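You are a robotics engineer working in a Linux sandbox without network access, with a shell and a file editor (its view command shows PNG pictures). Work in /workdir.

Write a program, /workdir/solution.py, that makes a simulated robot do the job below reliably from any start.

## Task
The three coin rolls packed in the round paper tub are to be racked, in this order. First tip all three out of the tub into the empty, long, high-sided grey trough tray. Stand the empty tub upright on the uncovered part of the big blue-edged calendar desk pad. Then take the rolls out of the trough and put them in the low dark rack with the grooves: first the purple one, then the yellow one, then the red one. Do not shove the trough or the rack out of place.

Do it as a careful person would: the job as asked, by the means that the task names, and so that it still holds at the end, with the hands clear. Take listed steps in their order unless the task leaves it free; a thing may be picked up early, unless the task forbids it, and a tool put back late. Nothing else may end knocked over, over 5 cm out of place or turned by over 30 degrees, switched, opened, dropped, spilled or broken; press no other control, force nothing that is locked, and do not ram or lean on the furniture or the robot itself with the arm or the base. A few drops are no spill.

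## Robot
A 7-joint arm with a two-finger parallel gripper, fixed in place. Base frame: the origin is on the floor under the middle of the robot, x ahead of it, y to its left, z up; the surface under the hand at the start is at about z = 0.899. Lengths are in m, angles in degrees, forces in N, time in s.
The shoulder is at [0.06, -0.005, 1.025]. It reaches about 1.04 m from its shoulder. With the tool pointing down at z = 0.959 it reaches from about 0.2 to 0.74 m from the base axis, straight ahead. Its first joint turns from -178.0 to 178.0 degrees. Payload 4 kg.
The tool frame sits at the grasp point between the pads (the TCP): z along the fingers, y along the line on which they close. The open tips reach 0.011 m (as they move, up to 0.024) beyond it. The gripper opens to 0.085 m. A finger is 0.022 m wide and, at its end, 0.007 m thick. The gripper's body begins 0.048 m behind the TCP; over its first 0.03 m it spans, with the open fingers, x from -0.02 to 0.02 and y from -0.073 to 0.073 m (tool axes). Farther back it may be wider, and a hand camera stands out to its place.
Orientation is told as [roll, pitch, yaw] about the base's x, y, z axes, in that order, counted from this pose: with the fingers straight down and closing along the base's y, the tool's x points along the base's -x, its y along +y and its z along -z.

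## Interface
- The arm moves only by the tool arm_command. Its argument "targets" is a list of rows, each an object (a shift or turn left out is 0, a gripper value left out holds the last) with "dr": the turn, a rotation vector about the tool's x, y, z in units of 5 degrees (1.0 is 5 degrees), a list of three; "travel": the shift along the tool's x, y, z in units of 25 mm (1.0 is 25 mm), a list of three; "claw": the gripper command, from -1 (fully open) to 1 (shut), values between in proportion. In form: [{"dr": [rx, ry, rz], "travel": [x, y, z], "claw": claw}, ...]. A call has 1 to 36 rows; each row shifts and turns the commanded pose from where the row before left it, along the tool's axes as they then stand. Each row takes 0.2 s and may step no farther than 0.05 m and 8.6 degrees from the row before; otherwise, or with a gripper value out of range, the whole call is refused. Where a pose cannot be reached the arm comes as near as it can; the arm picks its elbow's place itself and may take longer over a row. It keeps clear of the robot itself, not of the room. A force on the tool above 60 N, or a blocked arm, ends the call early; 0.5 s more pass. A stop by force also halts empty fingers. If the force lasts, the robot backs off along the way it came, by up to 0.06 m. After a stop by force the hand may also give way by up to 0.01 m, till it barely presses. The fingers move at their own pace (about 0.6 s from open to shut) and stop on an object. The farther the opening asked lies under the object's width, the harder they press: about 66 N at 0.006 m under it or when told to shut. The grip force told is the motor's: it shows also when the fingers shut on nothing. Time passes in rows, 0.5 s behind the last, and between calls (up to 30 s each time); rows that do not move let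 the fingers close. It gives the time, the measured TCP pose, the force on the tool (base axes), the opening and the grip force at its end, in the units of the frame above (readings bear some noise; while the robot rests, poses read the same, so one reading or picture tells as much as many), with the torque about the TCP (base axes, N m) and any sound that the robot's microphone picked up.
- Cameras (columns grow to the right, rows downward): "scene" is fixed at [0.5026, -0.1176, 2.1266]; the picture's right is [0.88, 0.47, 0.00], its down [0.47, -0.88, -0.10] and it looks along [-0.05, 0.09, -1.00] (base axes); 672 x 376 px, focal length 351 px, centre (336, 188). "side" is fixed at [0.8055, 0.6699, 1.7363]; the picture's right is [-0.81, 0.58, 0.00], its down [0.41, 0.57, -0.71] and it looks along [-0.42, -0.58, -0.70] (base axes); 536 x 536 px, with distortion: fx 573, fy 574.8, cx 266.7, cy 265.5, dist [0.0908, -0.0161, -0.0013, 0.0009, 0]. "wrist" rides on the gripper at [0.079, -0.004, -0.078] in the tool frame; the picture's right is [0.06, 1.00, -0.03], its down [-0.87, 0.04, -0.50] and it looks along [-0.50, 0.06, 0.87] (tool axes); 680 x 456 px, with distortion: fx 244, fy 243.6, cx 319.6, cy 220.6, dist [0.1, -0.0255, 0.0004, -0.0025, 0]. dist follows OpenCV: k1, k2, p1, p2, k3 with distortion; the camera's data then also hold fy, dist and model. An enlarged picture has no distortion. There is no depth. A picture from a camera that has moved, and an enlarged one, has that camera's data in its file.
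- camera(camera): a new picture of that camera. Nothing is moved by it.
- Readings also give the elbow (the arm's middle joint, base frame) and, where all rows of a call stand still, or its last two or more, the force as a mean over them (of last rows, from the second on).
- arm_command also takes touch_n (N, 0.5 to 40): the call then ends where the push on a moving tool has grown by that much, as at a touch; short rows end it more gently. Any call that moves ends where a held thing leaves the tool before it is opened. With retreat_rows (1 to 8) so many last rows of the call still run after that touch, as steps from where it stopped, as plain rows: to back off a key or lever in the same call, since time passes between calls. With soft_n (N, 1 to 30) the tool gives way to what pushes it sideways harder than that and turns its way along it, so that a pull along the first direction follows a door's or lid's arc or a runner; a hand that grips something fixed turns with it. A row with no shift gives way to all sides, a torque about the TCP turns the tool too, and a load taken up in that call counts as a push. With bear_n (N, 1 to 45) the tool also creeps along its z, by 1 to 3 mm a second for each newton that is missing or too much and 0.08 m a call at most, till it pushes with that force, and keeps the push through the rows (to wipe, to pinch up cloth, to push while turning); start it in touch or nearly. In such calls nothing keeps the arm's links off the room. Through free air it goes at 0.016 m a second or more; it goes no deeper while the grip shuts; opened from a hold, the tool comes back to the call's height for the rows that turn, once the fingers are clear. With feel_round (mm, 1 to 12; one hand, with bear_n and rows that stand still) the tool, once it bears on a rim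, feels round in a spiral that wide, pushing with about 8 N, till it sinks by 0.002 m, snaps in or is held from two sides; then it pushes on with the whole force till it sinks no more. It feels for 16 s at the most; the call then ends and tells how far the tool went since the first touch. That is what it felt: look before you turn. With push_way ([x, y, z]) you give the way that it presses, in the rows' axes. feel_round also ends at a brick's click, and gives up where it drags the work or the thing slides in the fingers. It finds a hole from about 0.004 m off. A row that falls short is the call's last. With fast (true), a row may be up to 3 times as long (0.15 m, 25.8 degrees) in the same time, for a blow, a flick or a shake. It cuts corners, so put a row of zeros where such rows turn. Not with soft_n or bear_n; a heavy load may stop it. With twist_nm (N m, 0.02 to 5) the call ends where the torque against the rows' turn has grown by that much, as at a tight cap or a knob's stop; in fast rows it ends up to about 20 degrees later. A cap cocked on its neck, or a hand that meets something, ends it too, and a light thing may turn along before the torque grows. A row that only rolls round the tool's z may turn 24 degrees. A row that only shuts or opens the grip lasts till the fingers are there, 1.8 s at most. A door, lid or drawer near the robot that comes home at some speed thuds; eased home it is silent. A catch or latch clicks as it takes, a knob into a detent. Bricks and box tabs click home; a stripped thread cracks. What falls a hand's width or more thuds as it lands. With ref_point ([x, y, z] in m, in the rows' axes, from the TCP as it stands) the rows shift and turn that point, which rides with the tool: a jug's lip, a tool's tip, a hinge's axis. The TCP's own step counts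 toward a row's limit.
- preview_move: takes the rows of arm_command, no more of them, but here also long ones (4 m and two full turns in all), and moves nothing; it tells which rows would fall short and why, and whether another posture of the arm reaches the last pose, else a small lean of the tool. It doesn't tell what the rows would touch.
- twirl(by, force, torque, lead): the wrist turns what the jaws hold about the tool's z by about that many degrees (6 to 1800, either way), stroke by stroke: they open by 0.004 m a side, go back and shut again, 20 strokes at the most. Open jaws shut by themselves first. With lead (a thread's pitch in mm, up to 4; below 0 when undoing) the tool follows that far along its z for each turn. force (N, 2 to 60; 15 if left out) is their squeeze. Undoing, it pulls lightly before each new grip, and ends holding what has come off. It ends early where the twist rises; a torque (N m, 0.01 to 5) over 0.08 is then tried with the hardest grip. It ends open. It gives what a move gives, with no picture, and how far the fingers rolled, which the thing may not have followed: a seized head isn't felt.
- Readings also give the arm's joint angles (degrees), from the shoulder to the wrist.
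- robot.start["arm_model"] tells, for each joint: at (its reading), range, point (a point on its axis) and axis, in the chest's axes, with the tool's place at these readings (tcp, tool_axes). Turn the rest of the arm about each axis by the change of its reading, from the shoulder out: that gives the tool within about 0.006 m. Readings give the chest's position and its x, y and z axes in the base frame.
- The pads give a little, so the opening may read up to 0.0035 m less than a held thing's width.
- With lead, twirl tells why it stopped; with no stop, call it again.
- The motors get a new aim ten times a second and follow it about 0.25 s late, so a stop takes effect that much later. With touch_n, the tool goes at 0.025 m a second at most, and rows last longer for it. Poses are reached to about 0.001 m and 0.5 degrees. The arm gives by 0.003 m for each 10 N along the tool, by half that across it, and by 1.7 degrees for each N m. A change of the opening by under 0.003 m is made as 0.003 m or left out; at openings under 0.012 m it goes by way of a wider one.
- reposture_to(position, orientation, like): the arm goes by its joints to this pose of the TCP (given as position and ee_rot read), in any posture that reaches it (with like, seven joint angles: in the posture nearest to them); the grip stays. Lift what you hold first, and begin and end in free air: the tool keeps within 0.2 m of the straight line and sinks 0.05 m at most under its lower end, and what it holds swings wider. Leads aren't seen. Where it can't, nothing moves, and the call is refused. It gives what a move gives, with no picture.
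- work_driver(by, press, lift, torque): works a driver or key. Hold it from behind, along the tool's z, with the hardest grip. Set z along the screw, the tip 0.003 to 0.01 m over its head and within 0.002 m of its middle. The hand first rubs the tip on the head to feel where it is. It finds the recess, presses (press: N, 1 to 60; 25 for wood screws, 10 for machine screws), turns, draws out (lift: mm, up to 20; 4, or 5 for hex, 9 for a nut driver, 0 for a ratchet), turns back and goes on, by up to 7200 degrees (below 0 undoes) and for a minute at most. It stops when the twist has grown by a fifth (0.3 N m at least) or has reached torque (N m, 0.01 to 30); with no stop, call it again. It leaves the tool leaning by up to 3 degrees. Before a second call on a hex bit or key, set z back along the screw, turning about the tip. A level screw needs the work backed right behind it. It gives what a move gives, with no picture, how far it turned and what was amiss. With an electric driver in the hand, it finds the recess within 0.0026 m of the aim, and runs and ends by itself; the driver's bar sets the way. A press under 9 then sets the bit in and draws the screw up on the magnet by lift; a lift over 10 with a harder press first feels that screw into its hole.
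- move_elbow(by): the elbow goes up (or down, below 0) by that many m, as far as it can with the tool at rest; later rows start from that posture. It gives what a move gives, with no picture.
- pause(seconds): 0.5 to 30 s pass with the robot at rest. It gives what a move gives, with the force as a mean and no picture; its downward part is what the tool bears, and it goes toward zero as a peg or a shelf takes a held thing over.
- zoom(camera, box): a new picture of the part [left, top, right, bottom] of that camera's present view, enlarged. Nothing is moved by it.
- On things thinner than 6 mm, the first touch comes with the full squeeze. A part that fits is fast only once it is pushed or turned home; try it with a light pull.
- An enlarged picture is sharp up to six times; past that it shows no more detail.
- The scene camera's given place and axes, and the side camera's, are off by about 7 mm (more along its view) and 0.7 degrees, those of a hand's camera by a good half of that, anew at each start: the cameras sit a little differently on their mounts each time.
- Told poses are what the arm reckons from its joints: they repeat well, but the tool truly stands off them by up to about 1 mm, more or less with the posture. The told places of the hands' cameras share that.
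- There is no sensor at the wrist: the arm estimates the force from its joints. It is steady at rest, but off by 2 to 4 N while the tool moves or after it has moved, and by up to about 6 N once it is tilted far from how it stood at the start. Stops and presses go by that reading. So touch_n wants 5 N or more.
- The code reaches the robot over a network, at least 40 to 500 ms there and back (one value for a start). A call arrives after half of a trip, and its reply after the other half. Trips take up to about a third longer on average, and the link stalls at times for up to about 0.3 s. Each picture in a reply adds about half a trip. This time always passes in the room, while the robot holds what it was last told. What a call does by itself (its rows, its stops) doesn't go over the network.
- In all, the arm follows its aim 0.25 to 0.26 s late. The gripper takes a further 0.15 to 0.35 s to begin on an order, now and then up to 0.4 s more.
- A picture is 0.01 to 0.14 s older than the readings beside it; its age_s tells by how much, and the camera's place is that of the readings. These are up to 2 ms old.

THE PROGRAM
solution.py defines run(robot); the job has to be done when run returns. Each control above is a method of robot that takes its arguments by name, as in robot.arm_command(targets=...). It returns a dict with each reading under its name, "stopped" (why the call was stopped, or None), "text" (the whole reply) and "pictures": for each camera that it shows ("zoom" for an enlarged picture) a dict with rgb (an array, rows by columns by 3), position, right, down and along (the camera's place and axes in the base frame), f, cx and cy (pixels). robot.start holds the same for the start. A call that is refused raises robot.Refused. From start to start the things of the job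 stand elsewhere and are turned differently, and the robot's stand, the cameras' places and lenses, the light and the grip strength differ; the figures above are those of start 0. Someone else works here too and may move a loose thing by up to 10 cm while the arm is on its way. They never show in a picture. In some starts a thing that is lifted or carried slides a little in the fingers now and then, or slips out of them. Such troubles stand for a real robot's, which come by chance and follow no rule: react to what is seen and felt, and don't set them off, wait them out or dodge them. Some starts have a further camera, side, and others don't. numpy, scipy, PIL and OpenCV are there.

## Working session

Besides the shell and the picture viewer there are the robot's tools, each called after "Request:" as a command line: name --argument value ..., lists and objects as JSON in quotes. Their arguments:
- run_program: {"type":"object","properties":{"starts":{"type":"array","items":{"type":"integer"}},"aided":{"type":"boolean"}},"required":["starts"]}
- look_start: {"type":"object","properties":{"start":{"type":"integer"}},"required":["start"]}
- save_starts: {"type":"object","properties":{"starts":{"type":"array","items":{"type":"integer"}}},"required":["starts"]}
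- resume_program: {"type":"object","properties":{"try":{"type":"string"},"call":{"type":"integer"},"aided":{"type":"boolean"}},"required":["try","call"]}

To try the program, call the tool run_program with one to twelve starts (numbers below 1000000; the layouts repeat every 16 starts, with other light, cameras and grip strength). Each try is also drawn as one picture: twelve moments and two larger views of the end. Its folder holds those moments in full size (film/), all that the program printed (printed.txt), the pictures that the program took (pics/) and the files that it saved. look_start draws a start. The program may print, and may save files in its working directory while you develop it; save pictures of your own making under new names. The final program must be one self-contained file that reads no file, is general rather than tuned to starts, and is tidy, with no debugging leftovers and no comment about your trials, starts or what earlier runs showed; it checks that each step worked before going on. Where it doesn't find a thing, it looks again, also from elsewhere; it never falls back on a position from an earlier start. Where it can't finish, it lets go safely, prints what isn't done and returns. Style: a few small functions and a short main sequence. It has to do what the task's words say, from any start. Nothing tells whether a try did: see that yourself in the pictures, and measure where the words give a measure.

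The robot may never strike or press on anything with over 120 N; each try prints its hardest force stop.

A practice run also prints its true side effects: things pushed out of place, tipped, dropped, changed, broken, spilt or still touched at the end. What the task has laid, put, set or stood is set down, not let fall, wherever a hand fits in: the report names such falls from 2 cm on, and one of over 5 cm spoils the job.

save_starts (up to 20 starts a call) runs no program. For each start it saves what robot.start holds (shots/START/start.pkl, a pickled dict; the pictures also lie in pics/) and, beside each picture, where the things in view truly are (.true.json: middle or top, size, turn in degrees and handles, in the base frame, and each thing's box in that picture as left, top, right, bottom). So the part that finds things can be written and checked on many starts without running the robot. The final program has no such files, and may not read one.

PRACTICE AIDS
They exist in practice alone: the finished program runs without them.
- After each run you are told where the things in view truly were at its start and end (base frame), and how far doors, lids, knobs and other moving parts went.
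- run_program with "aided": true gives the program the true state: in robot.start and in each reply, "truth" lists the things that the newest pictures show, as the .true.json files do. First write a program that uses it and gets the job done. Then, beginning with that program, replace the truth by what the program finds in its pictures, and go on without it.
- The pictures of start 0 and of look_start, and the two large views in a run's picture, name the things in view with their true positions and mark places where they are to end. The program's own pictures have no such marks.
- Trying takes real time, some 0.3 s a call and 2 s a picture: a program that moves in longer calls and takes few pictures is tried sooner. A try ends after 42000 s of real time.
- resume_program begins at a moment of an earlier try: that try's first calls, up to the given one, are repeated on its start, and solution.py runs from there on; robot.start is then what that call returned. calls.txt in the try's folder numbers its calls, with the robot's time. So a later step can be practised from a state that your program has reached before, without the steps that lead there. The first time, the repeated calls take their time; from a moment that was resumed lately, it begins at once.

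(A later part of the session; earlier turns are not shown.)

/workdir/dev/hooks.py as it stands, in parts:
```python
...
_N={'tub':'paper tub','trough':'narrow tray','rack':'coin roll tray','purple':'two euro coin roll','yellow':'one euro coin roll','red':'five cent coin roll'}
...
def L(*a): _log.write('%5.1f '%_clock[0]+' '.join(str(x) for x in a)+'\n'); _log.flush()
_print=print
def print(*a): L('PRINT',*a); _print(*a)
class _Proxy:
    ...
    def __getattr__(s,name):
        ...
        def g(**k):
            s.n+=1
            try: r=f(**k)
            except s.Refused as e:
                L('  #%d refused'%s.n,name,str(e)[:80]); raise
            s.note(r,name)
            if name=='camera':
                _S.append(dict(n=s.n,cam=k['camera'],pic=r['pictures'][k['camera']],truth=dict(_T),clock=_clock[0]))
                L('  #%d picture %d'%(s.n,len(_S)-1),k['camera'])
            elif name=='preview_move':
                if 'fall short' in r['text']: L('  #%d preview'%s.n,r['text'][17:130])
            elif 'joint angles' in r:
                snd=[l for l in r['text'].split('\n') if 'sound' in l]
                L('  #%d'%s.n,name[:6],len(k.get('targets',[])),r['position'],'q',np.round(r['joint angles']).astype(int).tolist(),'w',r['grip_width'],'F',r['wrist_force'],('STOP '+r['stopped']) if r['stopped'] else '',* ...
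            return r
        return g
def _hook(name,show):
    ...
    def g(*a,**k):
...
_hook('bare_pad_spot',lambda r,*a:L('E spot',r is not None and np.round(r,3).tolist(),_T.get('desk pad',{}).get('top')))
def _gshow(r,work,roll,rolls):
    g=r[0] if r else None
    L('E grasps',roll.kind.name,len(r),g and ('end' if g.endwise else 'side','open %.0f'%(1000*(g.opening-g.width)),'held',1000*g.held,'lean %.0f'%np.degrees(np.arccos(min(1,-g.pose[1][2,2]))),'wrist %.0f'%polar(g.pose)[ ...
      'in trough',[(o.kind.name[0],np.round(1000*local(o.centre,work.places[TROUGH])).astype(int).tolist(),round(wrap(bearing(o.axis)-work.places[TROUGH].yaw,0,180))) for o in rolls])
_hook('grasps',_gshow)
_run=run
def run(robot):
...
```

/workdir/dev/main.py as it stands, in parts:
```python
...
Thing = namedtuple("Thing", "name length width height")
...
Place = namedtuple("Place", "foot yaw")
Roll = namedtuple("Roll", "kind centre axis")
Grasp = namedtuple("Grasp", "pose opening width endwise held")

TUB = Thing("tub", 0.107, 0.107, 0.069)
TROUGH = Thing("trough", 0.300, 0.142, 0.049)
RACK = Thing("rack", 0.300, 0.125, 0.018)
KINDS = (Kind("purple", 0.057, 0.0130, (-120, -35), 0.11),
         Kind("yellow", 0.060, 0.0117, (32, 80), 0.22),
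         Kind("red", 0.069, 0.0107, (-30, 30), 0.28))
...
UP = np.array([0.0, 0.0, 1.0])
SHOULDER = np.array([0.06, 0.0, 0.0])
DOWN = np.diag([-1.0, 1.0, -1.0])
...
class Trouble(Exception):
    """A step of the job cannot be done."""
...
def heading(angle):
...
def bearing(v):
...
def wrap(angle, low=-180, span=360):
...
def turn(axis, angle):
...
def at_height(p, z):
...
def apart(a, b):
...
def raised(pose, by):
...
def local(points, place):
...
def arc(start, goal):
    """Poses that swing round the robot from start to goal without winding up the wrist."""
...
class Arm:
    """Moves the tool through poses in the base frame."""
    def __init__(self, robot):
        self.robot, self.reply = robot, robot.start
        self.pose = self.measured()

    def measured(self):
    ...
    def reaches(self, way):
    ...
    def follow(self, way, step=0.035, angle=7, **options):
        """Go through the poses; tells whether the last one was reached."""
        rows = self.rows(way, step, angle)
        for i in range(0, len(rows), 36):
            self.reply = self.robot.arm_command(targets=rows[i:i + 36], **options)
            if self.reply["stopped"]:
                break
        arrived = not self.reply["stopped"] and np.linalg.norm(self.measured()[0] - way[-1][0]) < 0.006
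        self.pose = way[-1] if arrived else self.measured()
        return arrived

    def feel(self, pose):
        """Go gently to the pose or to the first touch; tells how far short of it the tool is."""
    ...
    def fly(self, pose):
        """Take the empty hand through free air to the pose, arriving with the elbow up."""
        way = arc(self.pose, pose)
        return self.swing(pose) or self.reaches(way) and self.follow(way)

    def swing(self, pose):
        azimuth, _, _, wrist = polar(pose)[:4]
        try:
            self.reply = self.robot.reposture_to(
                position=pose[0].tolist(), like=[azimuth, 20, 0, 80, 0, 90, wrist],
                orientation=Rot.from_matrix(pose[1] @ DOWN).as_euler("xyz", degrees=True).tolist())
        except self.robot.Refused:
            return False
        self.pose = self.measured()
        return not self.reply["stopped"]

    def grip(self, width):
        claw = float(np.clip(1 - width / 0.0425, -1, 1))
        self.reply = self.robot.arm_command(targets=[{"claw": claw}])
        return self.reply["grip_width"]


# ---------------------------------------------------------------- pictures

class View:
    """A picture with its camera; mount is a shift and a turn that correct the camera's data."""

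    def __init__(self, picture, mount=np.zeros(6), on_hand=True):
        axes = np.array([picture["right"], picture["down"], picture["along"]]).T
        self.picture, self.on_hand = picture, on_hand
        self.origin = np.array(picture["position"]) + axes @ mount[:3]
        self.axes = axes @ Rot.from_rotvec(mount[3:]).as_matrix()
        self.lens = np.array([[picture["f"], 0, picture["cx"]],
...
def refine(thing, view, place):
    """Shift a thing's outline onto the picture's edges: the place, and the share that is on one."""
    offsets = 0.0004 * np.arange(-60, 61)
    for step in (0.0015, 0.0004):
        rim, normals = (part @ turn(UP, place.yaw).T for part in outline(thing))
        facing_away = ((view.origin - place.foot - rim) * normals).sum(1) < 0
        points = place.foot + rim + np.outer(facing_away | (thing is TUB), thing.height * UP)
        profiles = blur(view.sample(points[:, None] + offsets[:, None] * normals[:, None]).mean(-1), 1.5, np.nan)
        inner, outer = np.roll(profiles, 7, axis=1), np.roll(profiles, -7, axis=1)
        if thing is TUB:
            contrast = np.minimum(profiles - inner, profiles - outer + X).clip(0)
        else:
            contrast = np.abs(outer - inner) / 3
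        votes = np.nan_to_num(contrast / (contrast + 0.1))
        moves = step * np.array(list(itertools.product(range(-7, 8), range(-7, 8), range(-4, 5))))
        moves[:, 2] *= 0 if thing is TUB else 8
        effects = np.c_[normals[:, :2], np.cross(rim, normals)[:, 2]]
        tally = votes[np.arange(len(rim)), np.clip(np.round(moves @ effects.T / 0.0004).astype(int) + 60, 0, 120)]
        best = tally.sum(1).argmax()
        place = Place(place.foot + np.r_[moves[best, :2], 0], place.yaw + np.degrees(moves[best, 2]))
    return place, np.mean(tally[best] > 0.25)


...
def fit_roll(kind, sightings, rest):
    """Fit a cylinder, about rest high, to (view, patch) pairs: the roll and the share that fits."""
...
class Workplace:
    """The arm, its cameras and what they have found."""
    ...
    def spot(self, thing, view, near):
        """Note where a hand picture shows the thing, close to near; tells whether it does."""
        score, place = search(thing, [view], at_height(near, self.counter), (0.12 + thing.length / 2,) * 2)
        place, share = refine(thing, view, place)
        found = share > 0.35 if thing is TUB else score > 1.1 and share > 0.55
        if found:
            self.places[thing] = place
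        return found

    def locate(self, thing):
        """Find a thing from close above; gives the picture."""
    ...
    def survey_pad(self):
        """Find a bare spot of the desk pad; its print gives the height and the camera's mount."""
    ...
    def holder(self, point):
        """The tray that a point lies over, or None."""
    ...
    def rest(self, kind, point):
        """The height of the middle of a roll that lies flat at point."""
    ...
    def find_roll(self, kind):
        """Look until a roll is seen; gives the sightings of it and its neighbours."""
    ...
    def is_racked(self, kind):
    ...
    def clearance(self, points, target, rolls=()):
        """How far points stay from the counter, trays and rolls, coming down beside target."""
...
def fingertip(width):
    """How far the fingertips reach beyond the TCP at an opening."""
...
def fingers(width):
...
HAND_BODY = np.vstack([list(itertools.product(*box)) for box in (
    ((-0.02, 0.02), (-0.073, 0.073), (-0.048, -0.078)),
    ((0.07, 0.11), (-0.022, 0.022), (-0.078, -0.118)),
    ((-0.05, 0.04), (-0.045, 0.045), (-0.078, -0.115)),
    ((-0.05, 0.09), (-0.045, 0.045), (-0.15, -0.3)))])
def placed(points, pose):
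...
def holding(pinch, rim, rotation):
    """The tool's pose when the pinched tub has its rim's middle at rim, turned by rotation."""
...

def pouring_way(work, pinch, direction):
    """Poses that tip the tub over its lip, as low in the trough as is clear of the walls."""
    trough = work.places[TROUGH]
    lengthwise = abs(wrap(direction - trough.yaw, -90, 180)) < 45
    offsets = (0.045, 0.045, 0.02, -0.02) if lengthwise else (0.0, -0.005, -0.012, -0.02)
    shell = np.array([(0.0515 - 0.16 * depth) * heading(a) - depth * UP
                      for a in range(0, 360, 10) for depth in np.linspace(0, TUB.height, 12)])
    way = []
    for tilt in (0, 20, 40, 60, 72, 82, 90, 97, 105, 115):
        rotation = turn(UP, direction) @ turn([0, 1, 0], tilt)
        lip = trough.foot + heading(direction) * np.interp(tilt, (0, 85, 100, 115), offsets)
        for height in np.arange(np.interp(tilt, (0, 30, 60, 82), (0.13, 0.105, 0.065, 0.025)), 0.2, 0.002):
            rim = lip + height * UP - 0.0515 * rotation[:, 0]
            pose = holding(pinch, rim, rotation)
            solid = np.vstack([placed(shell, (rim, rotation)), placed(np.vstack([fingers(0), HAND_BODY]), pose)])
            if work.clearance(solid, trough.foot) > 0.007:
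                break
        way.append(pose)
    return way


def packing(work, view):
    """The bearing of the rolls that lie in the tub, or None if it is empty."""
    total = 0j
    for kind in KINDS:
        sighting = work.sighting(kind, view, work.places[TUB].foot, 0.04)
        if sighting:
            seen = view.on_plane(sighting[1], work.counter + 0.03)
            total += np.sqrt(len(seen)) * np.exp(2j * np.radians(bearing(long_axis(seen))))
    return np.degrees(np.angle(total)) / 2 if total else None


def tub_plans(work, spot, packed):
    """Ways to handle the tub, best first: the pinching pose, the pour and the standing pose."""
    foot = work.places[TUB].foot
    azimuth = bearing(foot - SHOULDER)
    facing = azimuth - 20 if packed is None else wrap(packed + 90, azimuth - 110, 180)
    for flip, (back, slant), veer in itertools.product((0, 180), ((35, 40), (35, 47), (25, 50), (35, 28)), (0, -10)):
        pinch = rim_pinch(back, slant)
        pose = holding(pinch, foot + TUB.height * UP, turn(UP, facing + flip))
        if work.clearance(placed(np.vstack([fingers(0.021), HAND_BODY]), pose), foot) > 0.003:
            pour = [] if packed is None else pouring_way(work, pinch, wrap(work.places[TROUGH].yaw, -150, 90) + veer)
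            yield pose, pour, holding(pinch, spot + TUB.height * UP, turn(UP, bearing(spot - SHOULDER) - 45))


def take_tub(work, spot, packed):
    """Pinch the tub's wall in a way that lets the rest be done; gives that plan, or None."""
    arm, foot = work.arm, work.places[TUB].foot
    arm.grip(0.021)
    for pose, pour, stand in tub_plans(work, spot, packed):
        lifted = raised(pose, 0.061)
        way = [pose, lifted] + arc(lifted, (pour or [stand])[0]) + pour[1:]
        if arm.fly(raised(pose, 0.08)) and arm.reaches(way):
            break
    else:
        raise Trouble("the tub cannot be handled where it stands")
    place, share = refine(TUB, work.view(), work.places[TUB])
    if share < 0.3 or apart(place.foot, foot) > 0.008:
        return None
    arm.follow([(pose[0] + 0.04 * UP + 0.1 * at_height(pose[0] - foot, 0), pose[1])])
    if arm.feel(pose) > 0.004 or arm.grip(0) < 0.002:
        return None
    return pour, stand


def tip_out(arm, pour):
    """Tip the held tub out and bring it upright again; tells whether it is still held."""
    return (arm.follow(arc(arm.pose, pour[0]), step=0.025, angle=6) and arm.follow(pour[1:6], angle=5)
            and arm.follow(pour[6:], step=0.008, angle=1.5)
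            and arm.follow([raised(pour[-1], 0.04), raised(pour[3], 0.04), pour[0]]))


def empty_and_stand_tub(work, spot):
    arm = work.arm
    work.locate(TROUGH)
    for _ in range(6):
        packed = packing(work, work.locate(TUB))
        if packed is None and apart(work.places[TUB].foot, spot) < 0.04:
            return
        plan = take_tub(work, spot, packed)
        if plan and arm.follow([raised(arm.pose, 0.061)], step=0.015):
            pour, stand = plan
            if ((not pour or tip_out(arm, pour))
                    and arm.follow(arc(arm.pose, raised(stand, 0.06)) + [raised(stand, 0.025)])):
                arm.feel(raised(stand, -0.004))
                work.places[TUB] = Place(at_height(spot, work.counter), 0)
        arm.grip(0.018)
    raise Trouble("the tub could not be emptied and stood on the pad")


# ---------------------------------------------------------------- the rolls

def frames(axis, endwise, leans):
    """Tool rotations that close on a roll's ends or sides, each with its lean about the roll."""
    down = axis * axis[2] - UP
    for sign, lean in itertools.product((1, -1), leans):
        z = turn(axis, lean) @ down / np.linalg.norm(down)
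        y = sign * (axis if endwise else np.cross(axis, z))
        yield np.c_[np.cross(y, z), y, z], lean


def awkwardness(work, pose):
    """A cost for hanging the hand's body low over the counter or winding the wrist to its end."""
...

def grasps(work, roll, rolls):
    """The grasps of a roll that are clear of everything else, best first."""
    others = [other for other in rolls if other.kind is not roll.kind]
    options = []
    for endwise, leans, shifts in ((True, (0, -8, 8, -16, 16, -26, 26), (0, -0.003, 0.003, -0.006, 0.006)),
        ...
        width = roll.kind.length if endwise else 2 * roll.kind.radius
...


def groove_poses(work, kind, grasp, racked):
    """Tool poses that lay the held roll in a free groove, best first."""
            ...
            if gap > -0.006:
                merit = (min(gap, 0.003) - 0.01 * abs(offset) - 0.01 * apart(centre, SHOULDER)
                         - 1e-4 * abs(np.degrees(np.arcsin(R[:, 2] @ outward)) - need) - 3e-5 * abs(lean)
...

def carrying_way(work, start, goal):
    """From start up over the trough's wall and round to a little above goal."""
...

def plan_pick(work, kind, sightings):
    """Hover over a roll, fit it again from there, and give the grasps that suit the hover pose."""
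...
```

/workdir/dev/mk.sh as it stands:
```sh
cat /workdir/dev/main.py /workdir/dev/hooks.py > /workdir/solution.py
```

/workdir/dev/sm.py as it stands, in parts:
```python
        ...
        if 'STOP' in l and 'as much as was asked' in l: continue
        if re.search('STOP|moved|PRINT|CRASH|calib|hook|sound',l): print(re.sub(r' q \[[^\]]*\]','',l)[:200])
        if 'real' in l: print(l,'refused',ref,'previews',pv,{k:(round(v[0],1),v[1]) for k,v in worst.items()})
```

View /tmp/m.png

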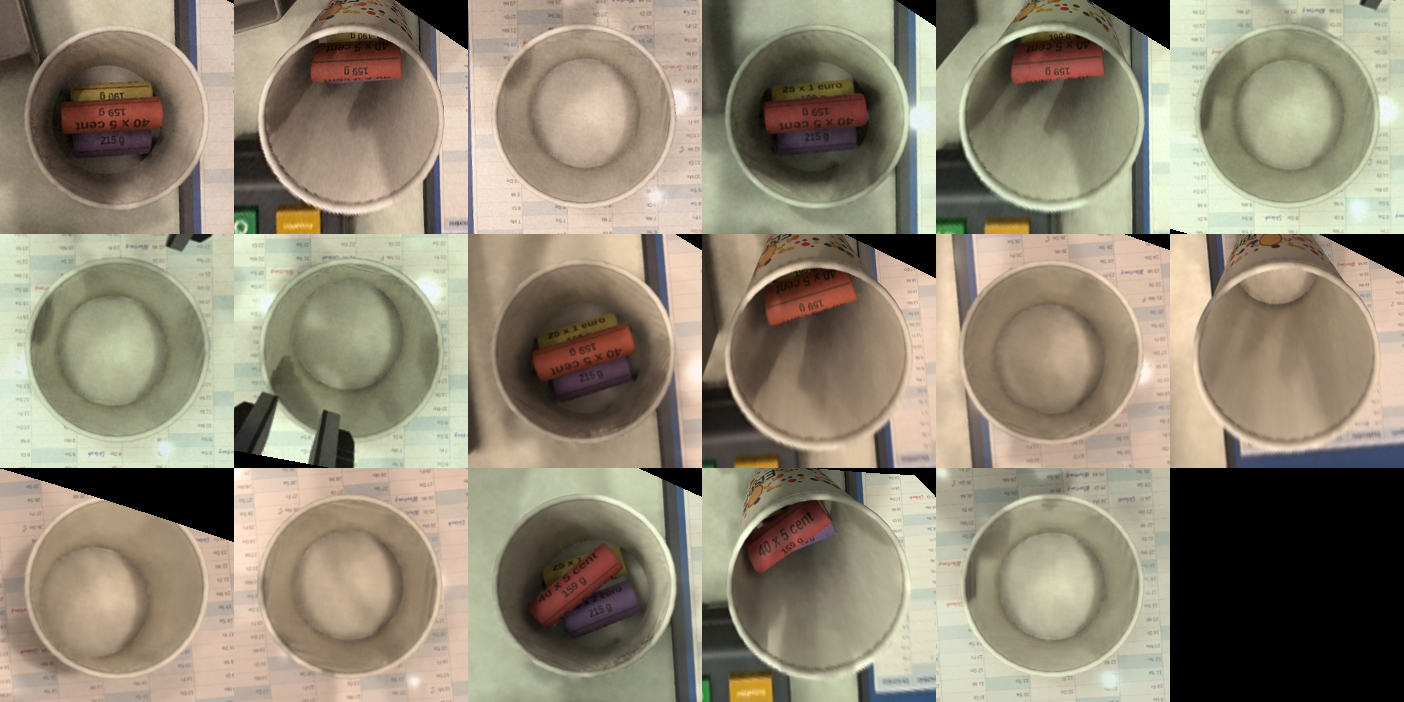

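```bash
cd /workdir/dev && python - <<'EOF'
s=open('main.py').read()
s=s.replace('''        inner, outer = np.roll(profiles, 7, axis=1), np.roll(profiles, -7, axis=1)
        if thing is TUB:
            contrast = np.minimum(profiles - inner, profiles - outer + X).clip(0)
        else:
            contrast = np.abs(outer - inner) / 3
''','''        reach = X[0] if thing is TUB else 7
        rise = np.roll(profiles, -reach, axis=1) - np.roll(profiles, reach, axis=1)
        contrast = rise.clip(0) / X[1] if thing is TUB else np.abs(rise) / 3
''').replace('Thing("tub", 0.107, 0.107, 0.069)','Thing("tub", 0.105, 0.105, 0.069)')
open('main.py','w').write(s)
EOF
python t8.py "(3,2)" "(5,3)"
```

```text
(3,2)
016_start16 7 [ 0.  -0.2] 1.00 [ 0.1 -0.1] 1.00 0.14 0.09
016_start16 8 [1.5 0.2] 1.00 [1.5 0. ] 1.00 0.34 0.15
016_start16 9 [-0.3 -0.9] 1.00 [-0.4 -1.2] 1.00 0.04 0.14
017_start18 7 [-0.3 -1.1] 1.00 [-0.3 -1.4] 1.00 0.07 0.00
017_start18 8 [ 0.5 -0.8] 1.00 [ 0.5 -1. ] 1.00 0.13 0.07
017_start18 9 [-0.8  0. ] 1.00 [-0.8 -0. ] 1.00 0.13 0.02
017_start18 12 [-0.9 -0. ] 1.00 [-0.9  0. ] 1.00 0.10 0.07
017_start18 17 [-0.3 -0.1] 0.96 [-0. -0.] 0.96 0.03 0.12
017_start26 7 [-0.2 -1.3] 1.00 [-0.2 -1.5] 1.00 0.22 0.05
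017_start26 8 [4.4 0.3] 1.00 [4.2 0.1] 1.00 0.12 0.23
017_start26 12 [ 0.7 -1.6] 1.00 [ 0.7 -1.5] 1.00 0.04 0.15
017_start26 13 [ 3.5 -0.2] 0.92 [ 3.3 -0.5] 0.92 0.14 0.23
017_start26 14 [ 1.1 -0.2] 0.72 [ 0.8 -0.1] 0.72 0.17 0.07
017_start26 22 [ 1.1 -1.3] 1.00 [ 1.1 -1.2] 1.00 0.23 0.03
017_start28 12 [ 0.3 -0.9] 1.00 [ 0.2 -0.8] 1.00 0.21 0.07
017_start28 13 [ 0.6 -0.4] 1.00 [ 0.9 -0.3] 1.00 0.22 0.33
017_start28 14 [ 0.4 -0.7] 1.00 [ 0.3 -0.8] 1.00 0.24 0.19
(5,3)
016_start16 7 [ 0.  -0.6] 1.00 [ 0.1 -0.5] 1.00 0.12 0.07
016_start16 8 [ 1.9 -0.2] 1.00 [ 1.9 -0.4] 1.00 0.36 0.13
016_start16 9 [-0.3 -1.7] 1.00 [-0.  -1.6] 1.00 0.07 0.07
017_start18 7 [-0.3 -1.5] 1.00 [-0.3 -1.4] 1.00 0.06 0.04
017_start18 8 [ 0.5 -1.2] 1.00 [ 0.5 -1. ] 1.00 0.15 0.07
017_start18 9 [ 0.  -0.4] 1.00 [-0.  -0.4] 1.00 0.13 0.00
017_start18 12 [-0.5 -0.3] 1.00 [-0.5 -0.4] 1.00 0.10 0.07
017_start18 17 [ 0.5 -0.1] 0.94 [ 0.4 -0. ] 0.94 0.00 0.09
017_start26 7 [ 0.2 -1.7] 1.00 [ 0.2 -1.9] 1.00 0.25 0.08
017_start26 8 [ 4.8 -0.1] 1.00 [5.  0.1] 1.00 0.13 0.23
017_start26 12 [ 0.7 -1.6] 1.00 [ 0.7 -1.5] 1.00 0.06 0.10
017_start26 13 [ 3.8 -0.6] 0.92 [ 4.1 -0.5] 0.91 0.15 0.24
017_start26 14 [0.7 0.1] 0.71 [0.4 0.3] 0.71 0.19 0.08
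017_start26 22 [ 1.1 -1.7] 1.00 [ 1.1 -1.6] 1.00 0.21 0.00
017_start28 12 [-0.1 -1.6] 1.00 [-0.2 -1.6] 1.00 0.30 0.06
017_start28 13 [ 1.  -0.4] 1.00 [ 0.9 -0.4] 1.00 0.20 0.30
017_start28 14 [ 0.8 -1.1] 1.00 [ 0.7 -1.2] 1.00 0.25 0.19
```

```bash
cd /workdir/dev && python - <<'EOF'
s=open('main.py').read()
s=s.replace('reach = X[0] if','reach = 3 if').replace('rise.clip(0) / X[1] if','rise.clip(0) / 2 if').replace('found = share > 0.35 if thing is TUB else score > 1.1 and share > 0.55','found = share > 0.55 and (thing is TUB or score > 1.1)').replace('if share < 0.3 or apart(place.foot, foot) > 0.008','if share < 0.5 or apart(place.foot, foot) > 0.008')
open('main.py','w').write(s)
EOF
cat > p4.py <<'EOF'
def run(robot):
    robot=_Proxy(robot); arm=Arm(robot)
    def st(tag):
        tr=_T['narrow tray']; pl=Place(at_height(tr['centre'],tr['foot_top_z'][0]),tr['yaw']+90)
        _print(tag,'trough',tr['centre'],tr['yaw'],[(k[0],np.round(1000*local(np.array(_T[_N[k]]['centre']),pl)).astype(int).tolist(),round(wrap(_T[_N[k]]['yaw']-pl.yaw,0,180))) for k in ('yellow','red')],arm.reply['wrist_force'])
        return pl
    robot.camera(camera='scene'); pl=st('start')
    arm.grip(0)
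    for k,N,mode in (('yellow',6,'drag'),('red',6,'roll'),('red',10,'drag'),('yellow',6,'roll')):
        t=_T[_N[k]]; c=np.array(t['centre']); ax=heading(t['yaw']); r=0.0117
        d=ax if mode=='drag' else np.cross(ax,UP)
        d=d*np.sign(d@(pl.foot-c))
        yaw=wrap(bearing(d),bearing(c-SHOULDER)-270,180)
        R=turn(UP,yaw)@DOWN
        p=c+(r+fingertip(0))*UP+(0.002*d if mode=='roll' else 0)
        arm.fly((p+0.07*UP,R)); arm.follow([(p+0.015*UP,R)]); s=arm.feel((p-0.004*UP,R)); st('%s %s touch %.1f'%(k,mode,1000*s))
        for i in range(2):
            arm.follow([(arm.pose[0]+0.01*d,R)],step=0.004,bear_n=N); arm.pose=arm.measured(); st(' moved')
        arm.rise(p[2]+0.07); st(' up')
EOF
cat main.py hooks.py p4.py > ../solution.py
```

```text
(no output)
```

Request:
resume_program --try "017_start18" --call 85 --aided true

```text
refused: call: 1 to 78 in that try
```

```bash
cd /workdir; tail -4 runs/017_start18/calls.txt | cut -c1-200
```

```text
75 158.6 s reposture_to
76 158.8 s camera
77 163.3 s reposture_to
78 163.5 s camera
```

Request:
resume_program --try "017_start18" --call 78 --aided true

```text
start 18: the program ran to its end; ended at 203 s after 26 calls; force stops 0; side effects: none; picture: runs/018_start18/film.png
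truly, at the start (base frame, m): paper tub middle [0.537, 0.134, 0.925], turned -85.0 degrees; narrow tray middle [0.483, -0.114, 0.914], turned 5.0 degrees; desk pad top [0.545, 0.324, 0.893], turned -89.0 degrees; two euro coin roll middle [0.551, 0.135, 0.907], turned 95.0 degrees; coin roll tray middle [0.496, -0.624, 0.899], turned 108.0 degrees; one euro coin roll middle [0.524, 0.132, 0.906], turned 95.0 degrees; five cent coin roll middle [0.535, 0.133, 0.925], turned -85.0 degrees; player card middle [0.63, -0.094, 0.938], turned -79.0 degrees; player card middle [0.666, -0.087, 0.938], turned -79.0 degrees; ok key middle [0.68, 0.039, 0.923], slid to -0.0 (shut 0.0, open 0.002); pay out key middle [0.679, 0.091, 0.923], slid to -0.0 (shut 0.0, open 0.002); player card middle [0.701, -0.08, 0.938], turned -79.0 degrees; plus ten key middle [0.718, 0.039, 0.923], slid to -0.0 (shut 0.0, open 0.002); plus five key middle [0.717, 0.091, 0.923], slid to -0.0 (shut 0.0, open 0.002); card rack middle [0.699, -0.081, 0.903], turned -79.0 degrees; zero key middle [0.653, -0.183, 0.909], slid to -0.0 (shut 0.0, open 0.002)
truly, at the end (base frame, m): paper tub middle [0.568, 0.322, 0.928], turned -108.0 degrees; narrow tray middle [0.485, -0.115, 0.914], turned 5.0 degrees; desk pad top [0.545, 0.324, 0.893], turned -89.0 degrees; two euro coin roll middle [0.454, -0.501, 0.907], turned 18.0 degrees; coin roll tray middle [0.496, -0.624, 0.899], turned 108.0 degrees; one euro coin roll middle [0.488, -0.233, 0.906], turned 4.0 degrees; five cent coin roll middle [0.484, -0.206, 0.905], turned 176.0 degrees; equals key middle [0.653, -0.239, 0.909], slid to -0.0 (shut 0.0, open 0.002); comma key middle [0.653, -0.211, 0.909], slid to -0.0 (shut 0.0, open 0.002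); plus key middle [0.653, -0.267, 0.909], slid to -0.0 (shut 0.0, open 0.002); zero key middle [0.653, -0.183, 0.909], slid to -0.0 (shut 0.0, open 0.002); player card middle [0.63, -0.094, 0.938], turned -79.0 degrees; three key middle [0.679, -0.239, 0.909], slid to -0.0 (shut 0.0, open 0.002); two key middle [0.679, -0.211, 0.909], slid to -0.0 (shut 0.0, open 0.002); minus key middle [0.679, -0.267, 0.909], slid to -0.0 (shut 0.0, open 0.002); one key middle [0.679, -0.183, 0.909], slid to -0.0 (shut 0.0, open 0.002)
truly, parts that move: ok key slides from 0 (shut) to 2 (open) mm: -0 at the start, -0 to -0 on the way, -0 at the end; pay out key slides from 0 (shut) to 2 (open) mm: -0 at the start, -0 to -0 on the way, -0 at the end; plus ten key slides from 0 (shut) to 2 (open) mm: -0 at the start, -0 to -0 on the way, -0 at the end; plus five key slides from 0 (shut) to 2 (open) mm: -0 at the start, -0 to -0 on the way, -0 at the end; zero key slides from 0 (shut) to 2 (open) mm: -0 at the start, -0 to -0 on the way, -0 at the end; comma key slides from 0 (shut) to 2 (open) mm: -0 at the start, -0 to -0 on the way, -0 at the end; equals key slides from 0 (shut) to 2 (open) mm: -0 at the start, -0 to -0 on the way, -0 at the end; one key slides from 0 (shut) to 2 (open) mm: -0 at the start, -0 to -0 on the way, -0 at the end
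start trough [0.483, -0.114, 0.914] 5.0 [('y', [-134, 26, 16], 89), ('r', [-102, 23, 15], 81)] [0.8, -0.2, -0.3]
yellow drag touch 0.0 trough [0.483, -0.114, 0.914] 5.0 [('y', [-134, 26, 16], 89), ('r', [-102, 23, 15], 81)] [0.4, 0.4, 5.7]
 moved trough [0.483, -0.114, 0.914] 5.0 [('y', [-134, 17, 16], 89), ('r', [-102, 23, 15], 81)] [-2.0, -1.0, 6.3]
 moved trough [0.483, -0.114, 0.914] 5.0 [('y', [-135, 8, 16], 89), ('r', [-102, 23, 15], 81)] [-2.8, -0.5, 6.7]
 up trough [0.483, -0.114, 0.914] 5.0 [('y', [-135, 8, 16], 89), ('r', [-102, 23, 15], 81)] [0.2, 0.0, -0.6]
red roll touch 0.0 trough [0.483, -0.114, 0.914] 5.0 [('y', [-135, 8, 16], 89), ('r', [-100, 23, 15], 81)] [-1.0, 2.1, 5.9]
 moved trough [0.483, -0.114, 0.914] 5.0 [('y', [-135, 8, 16], 89), ('r', [-96, 22, 15], 81)] [-1.4, 0.5, 6.6]
 moved trough [0.483, -0.114, 0.914] 5.0 [('y', [-135, 8, 16], 89), ('r', [-92, 21, 15], 81)] [-1.3, 0.2, 7.5]
 up trough [0.483, -0.114, 0.914] 5.0 [('y', [-135, 8, 16], 89), ('r', [-90, 21, 15], 81)] [0.3, -1.1, 0.6]
red drag touch 0.0 trough [0.483, -0.114, 0.914] 5.0 [('y', [-135, 7, 16], 89), ('r', [-90, 21, 15], 81)] [-0.2, 0.3, 3.8]
 moved trough [0.483, -0.114, 0.914] 5.0 [('y', [-135, 7, 16], 89), ('r', [-90, 15, 15], 81)] [-5.8, 1.5, 11.7]
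 moved trough [0.485, -0.115, 0.914] 5.0 [('y', [-134, 8, 16], 89), ('r', [-91, 9, 15], 81)] [-6.7, 1.9, 10.3]
 up trough [0.485, -0.115, 0.914] 5.0 [('y', [-134, 8, 16], 89), ('r', [-91, 9, 15], 81)] [0.0, 0.1, -0.9]
yellow roll touch 0.0 trough [0.485, -0.115, 0.914] 5.0 [('y', [-134, 8, 16], 89), ('r', [-91, 9, 15], 81)] [-1.1, 0.7, 6.9]
 moved trough [0.485, -0.115, 0.914] 5.0 [('y', [-129, 7, 16], 89), ('r', [-91, 9, 15], 81)] [0.4, 0.9, 7.1]
 moved trough [0.485, -0.115, 0.914] 5.0 [('y', [-124, 7, 16], 89), ('r', [-91, 9, 15], 81)] [-0.9, 1.3, 5.5]
 up trough [0.485, -0.115, 0.914] 5.0 [('y', [-118, 7, 16], 89), ('r', [-91, 9, 15], 81)] [1.0, 0.6, -0.6]
```

```bash
cd /workdir/dev && cp main.py main_v1.py && python - <<'EOF'
s=open('main.py').read()
def rep(a,b):
    global s
    assert s.count(a)==1,(s.count(a),a)
    s=s.replace(a,b)
rep('"pose opening width endwise held")','"pose opening width endwise held gap merit")')
rep('''        self.robot, self.reply = robot, robot.start
''','''        self.robot, self.reply, self.holding = robot, robot.start, False
''')
rep('''            if self.reply["stopped"]:
                break
''','''            if self.reply["stopped"]:
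                self.holding &= "left the tool" not in self.reply["stopped"]
                break
''')
rep('''        way = arc(self.pose, pose)
        return self.swing(pose) or self.reaches(way) and self.follow(way)

    def swing(self, pose):
        azimuth''','''        azimuth''')
rep('''        except self.robot.Refused:
            return False
        self.pose = self.measured()
        return not self.reply["stopped"]
''','''        except self.robot.Refused:
            way = arc(self.pose, pose)
            return self.reaches(way) and self.follow(way)
        self.pose = self.measured()
        if self.reply["stopped"]:
            self.rise(self.pose[0][2] + 0.06)
            return False
        return True
''')
rep('''        self.reply = self.robot.arm_command(targets=[{"claw": claw}])
        return self.reply["grip_width"]
''','''        self.reply = self.robot.arm_command(targets=[{"claw": claw}])
        self.holding = width == 0 and self.reply["grip_width"] > 0.002
        return self.reply["grip_width"]

    def carry(self, way, **options):
        """Follow the way only as long as the hand holds something."""
        return self.holding and self.follow(way, **options)

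    def set_down(self, z, opening):
        """Lower what is held until it touches or the tool is at height z, and let go."""
        if self.holding:
            self.feel((at_height(self.pose[0], z), self.pose[1]))
        self.grip(opening)
''')
a=s.index('def pouring_way'); b=s.index('def packing')
s=s[:a]+'''def pouring_way(work, pinch, veer):
    """Poses that tip the tub over its lip, as low in the trough as is clear of the walls."""
    trough = work.places[TROUGH]
    direction = wrap(trough.yaw, -150, 90)
    lengthwise = abs(wrap(direction - trough.yaw, -90, 180)) < 45
    aim = trough.foot + (0.1 if lengthwise else 0.05) * heading(direction)
    run_ups = (0.055, 0.055, 0.08, 0.11) if lengthwise else (0.05, 0.05, 0.058, 0.065)
    shell = np.array([(0.056 - 0.2 * depth) * heading(a) - depth * UP
                      for a in range(0, 360, 10) for depth in np.linspace(0, TUB.height, 12)])
    way = []
    for tilt in (0, 20, 40, 60, 72, 82, 90, 97, 107, 115):
        rotation = turn(UP, direction + veer) @ turn([0, 1, 0], tilt)
        lip = aim - heading(direction + veer) * np.interp(tilt, (0, 85, 100, 115), run_ups)
        for height in np.arange(np.interp(tilt, (0, 30, 60, 82), (0.15, 0.125, 0.08, 0.03)), 0.2, 0.002):
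            rim = lip + height * UP - TUB.width / 2 * rotation[:, 0]
            pose = holding(pinch, rim, rotation)
            solid = np.vstack([placed(shell, (rim, rotation)), placed(np.vstack([fingers(0), HAND_BODY]), pose)])
            if work.clearance(solid, trough.foot) > 0.008:
                break
        way.append(pose)
    return way


'''+s[b:]
rep('''            pour = [] if packed is None else pouring_way(work, pinch, wrap(work.places[TROUGH].yaw, -150, 90) + veer)
            yield pose, pour, holding(pinch, spot + TUB.height * UP, turn(UP, bearing(spot - SHOULDER) - 45))
''','''            pour = [] if packed is None else pouring_way(work, pinch, veer)
            stand = holding(pinch, spot + TUB.height * UP, turn(UP, bearing(spot - SHOULDER) - 45))
            yield pose, pour, stand
            yield pose, pour[:-1], stand
''')
rep('lifted = raised(pose, 0.061)','lifted = raised(pose, 0.08)')
rep('if arm.fly(raised(pose, 0.08)) and','if arm.fly(lifted) and')
a=s.index('def tip_out'); b=s.index('# ---------------------------------------------------------------- the rolls')
s=s[:a]+'''def tip_out(arm, pour):
    """Tip the held tub out, slowly where the rolls leave it, and bring it upright again."""
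    if arm.carry(arc(arm.pose, pour[0]), step=0.025, angle=6):
        if arm.carry(pour[1:6], angle=5):
            arm.carry(pour[6:], step=0.008, angle=1.5)
        arm.carry([raised(arm.pose, 0.04), raised(pour[3], 0.04), pour[0]])


def empty_and_stand_tub(work, spot):
    arm = work.arm
    work.locate(TROUGH)
    for _ in range(6):
        packed = packing(work, work.locate(TUB))
        if packed is None and apart(work.places[TUB].foot, spot) < 0.04:
            return
        plan = take_tub(work, spot, packed)
        if not plan:
            arm.grip(0.018)
            continue
        pour, stand = plan
        grasped = arm.pose
        middle = grasped[1].T @ (work.places[TUB].foot + TUB.height * UP - grasped[0])
        arm.carry([raised(grasped, 0.08)], step=0.015)
        if pour:
            tip_out(arm, pour)
        arm.carry(arc(arm.pose, raised(stand, 0.06)) + [raised(stand, 0.025)])
        arm.set_down(stand[0][2] - 0.004, 0.018)
        work.places[TUB] = Place(at_height(placed(middle, arm.pose), work.counter), 0)
    raise Trouble("the tub could not be emptied and stood on the pad")


'''+s[b:]
a=s.index('def grasps('); b=s.index('def groove_poses')
s=s[:a]+'''def all_grasps(work, kind, rolls):
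    """Grasps of a roll by its ends and by its sides, whether or not the hand has room for them."""
    roll, others = rolls[kind], besides(kind, rolls)
    for endwise, leans, shifts in ((True, (0, -8, 8, -16, 16, -26, 26), (0, -0.003, 0.003, -0.006, 0.006)),
                                   (False, (0, -12, 12), (0, -0.01, 0.01))):
        width = kind.length if endwise else 2 * kind.radius
        for play, slide in ((0.007, 0), (0.004, 0), (0.005, -0.002), (0.005, 0.002)):
            hand = np.vstack([fingers(width + 2 * play), fingers(width), HAND_BODY])
            for (R, lean), shift, depth in itertools.product(frames(roll.axis, endwise, leans), shifts, (0.006, 0.003)):
                held = np.array([shift, 0, fingertip(width) - depth])
                pose = roll.centre - R @ held + slide * R[:, 1], R
                gap = work.clearance(placed(hand, pose), roll.centre, others)
                merit = (min(gap, 0.004) + 0.3 * (play - abs(slide) + depth) + 0.001 * endwise
                         - 0.1 * abs(shift) - 3e-5 * abs(lean) - awkwardness(work, pose))
                yield Grasp(pose, width + 2 * play, width, endwise, held, gap, merit)


def grasps(work, kind):
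    """The grasps of a roll that are clear of everything else, best first."""
    return sorted((g for g in all_grasps(work, kind, work.rolls) if g.gap > 0.0005), key=lambda g: -g.merit)


def make_room(work, kind):
    """Press lightly on a roll in the trough and draw it lengthwise, to make room round the wanted one."""
    arm, options = work.arm, []
    for roll, stroke in itertools.product(work.rolls.values(), (-0.022, -0.011, 0.011, 0.022)):
        moved = roll._replace(centre=roll.centre + stroke * roll.axis)
        nose = moved.centre + np.sign(stroke) * roll.kind.length / 2 * roll.axis
        if (work.holder(roll.centre) is TROUGH
                and work.clearance(nose[None], roll.centre, besides(roll.kind, work.rolls)) > 0.004):
            room = sum(np.exp(g.gap / 0.003) for g in all_grasps(work, kind, {**work.rolls, roll.kind: moved}))
            options.append((room, roll, stroke))
    if not options:
        return
    _, roll, stroke = max(options, key=lambda option: option[0])
    along = heading(bearing(roll.axis))
    top = roll.centre + (roll.kind.radius + fingertip(0)) * UP
    press = max(((top + aside * R[:, 1], R) for R, _ in frames(along, False, (0,)) for aside in (0, -0.004, 0.004)),
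                key=lambda pose: min(work.clearance(placed(fingers(0), pose), top), 0.003) - awkwardness(work, pose))
    arm.grip(0)
    if arm.fly(raised(press, 0.08)) and arm.follow([raised(press, 0.045)]):
        arm.feel(raised(press, -0.003))
        arm.follow([(arm.pose[0] + stroke * along, arm.pose[1])], step=0.004, bear_n=6)
        arm.pose = arm.measured()


'''+s[b:]
rep('''def frames(axis''','''def besides(kind, rolls):
    return [roll for roll in rolls.values() if roll.kind is not kind]


def frames(axis''')
rep('min(gap, 0.003) - 0.01 * abs(offset) - 0.01 * apart','min(gap, 0.003) - 0.3 * offset ** 2 - 0.01 * apart')
a=s.index('def plan_pick')
s=s[:a]+'''def recheck(work, kind, first, sightings):
    """Hover for a grasp and fit the rolls again from there; gives the corrected grasp, or None."""
    work.arm.grip(first.opening)
    if not work.arm.fly(raised(first.pose, 0.09)):
        return None
    view = work.view()
    for other, sighting in sightings.items():
        centre = work.rolls[other].centre
        second = work.sighting(other, view, centre, 0.03)
        roll, share = fit_roll(other, [sighting, second], work.rest(other, centre)) if second else (None, 0)
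        if share > 0.5:
            work.rolls[other] = roll
        elif other is kind:
            return None
    return next((g for g in grasps(work, kind) if g.pose[1][:, 1] @ first.pose[1][:, 1] > 0.9), None)


def move_roll(work, kind, grasp):
    """Take a roll and lay it in a groove; tells whether the hand got hold of it."""
    arm = work.arm
    for goal in groove_poses(work, kind, grasp, besides(kind, work.rolls))[:40]:
        if arm.reaches([grasp.pose] + carrying_way(work, grasp.pose, goal) + [goal]):
            break
    else:
        raise Trouble("no groove is within reach")
    arm.grip(grasp.opening)
    arm.follow([raised(grasp.pose, 0.055)])
    if arm.feel(grasp.pose) > 0.004 or abs(arm.grip(0) - grasp.width) > 0.005:
        arm.grip(grasp.opening)
        return False
    way = carrying_way(work, arm.pose, goal)
    if arm.carry(way[:1], step=0.015):
        arm.carry(way[1:], step=0.03)
    arm.set_down(goal[0][2] - 0.002, grasp.width + 0.01)
    work.rolls[kind] = work.rolls[kind]._replace(centre=placed(grasp.held, arm.pose))
    return True


def rack_roll(work, kind):
    hemmed_in = False
    for _ in range(12):
        sightings = work.find_roll(kind)
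        if work.is_racked(kind):
            return
        options = grasps(work, kind)
        if options and not hemmed_in:
            grasp = recheck(work, kind, options[0], sightings)
            hemmed_in = not (grasp and move_roll(work, kind, grasp))
        else:
            make_room(work, kind)
            hemmed_in = False
    raise Trouble(f"the {kind.name} roll could not be racked")


def run(robot):
    work = Workplace(robot)
    try:
        empty_and_stand_tub(work, work.survey_pad())
        work.locate(RACK)
        for kind in KINDS:
            rack_roll(work, kind)
        for kind in KINDS:
            if not work.is_racked(kind):
                rack_roll(work, kind)
    except Trouble as trouble:
        print("Not done:", trouble)
    work.arm.rise(work.counter + 0.13)
'''
open('main.py','w').write(s)
h=open('hooks.py').read()
h=h.replace("def _gshow(r,work,roll,rolls):\n","def _gshow(r,work,kind):\n    roll=work.rolls[kind]; rolls=work.rolls.values()\n")
h=h.replace("_hook('grasps',_gshow)","_hook('grasps',_gshow)\n_hook('make_room',lambda r,work,kind:L('NUDGED',kind.name))")
h=h.replace("""            elif 'joint angles' in r:
""","""            elif 'joint angles' in r:
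                if 0.002<r['grip_width']<0.009 and 'paper tub' in _T:
                    t=_T['paper tub']; R=Rot.from_euler('xyz',r['ee_rot'],degrees=True).as_matrix()@DOWN
                    L('    tub in hand',1000*R.T@(np.array(t['centre'])-r['position']),'tilt',t['tilt'],'foot',round(1000*(t['foot_top_z'][0]-_T['narrow tray']['foot_top_z'][0])))
""")
open('hooks.py','w').write(h)
m=open('sm.py').read().replace("'STOP|moved|","'STOP|NUDGED|moved|")
open('sm.py','w').write(m)
EOF
sh mk.sh; python -c "import ast;ast.parse(open('/workdir/solution.py').read())"
```

```text
(no output)
```

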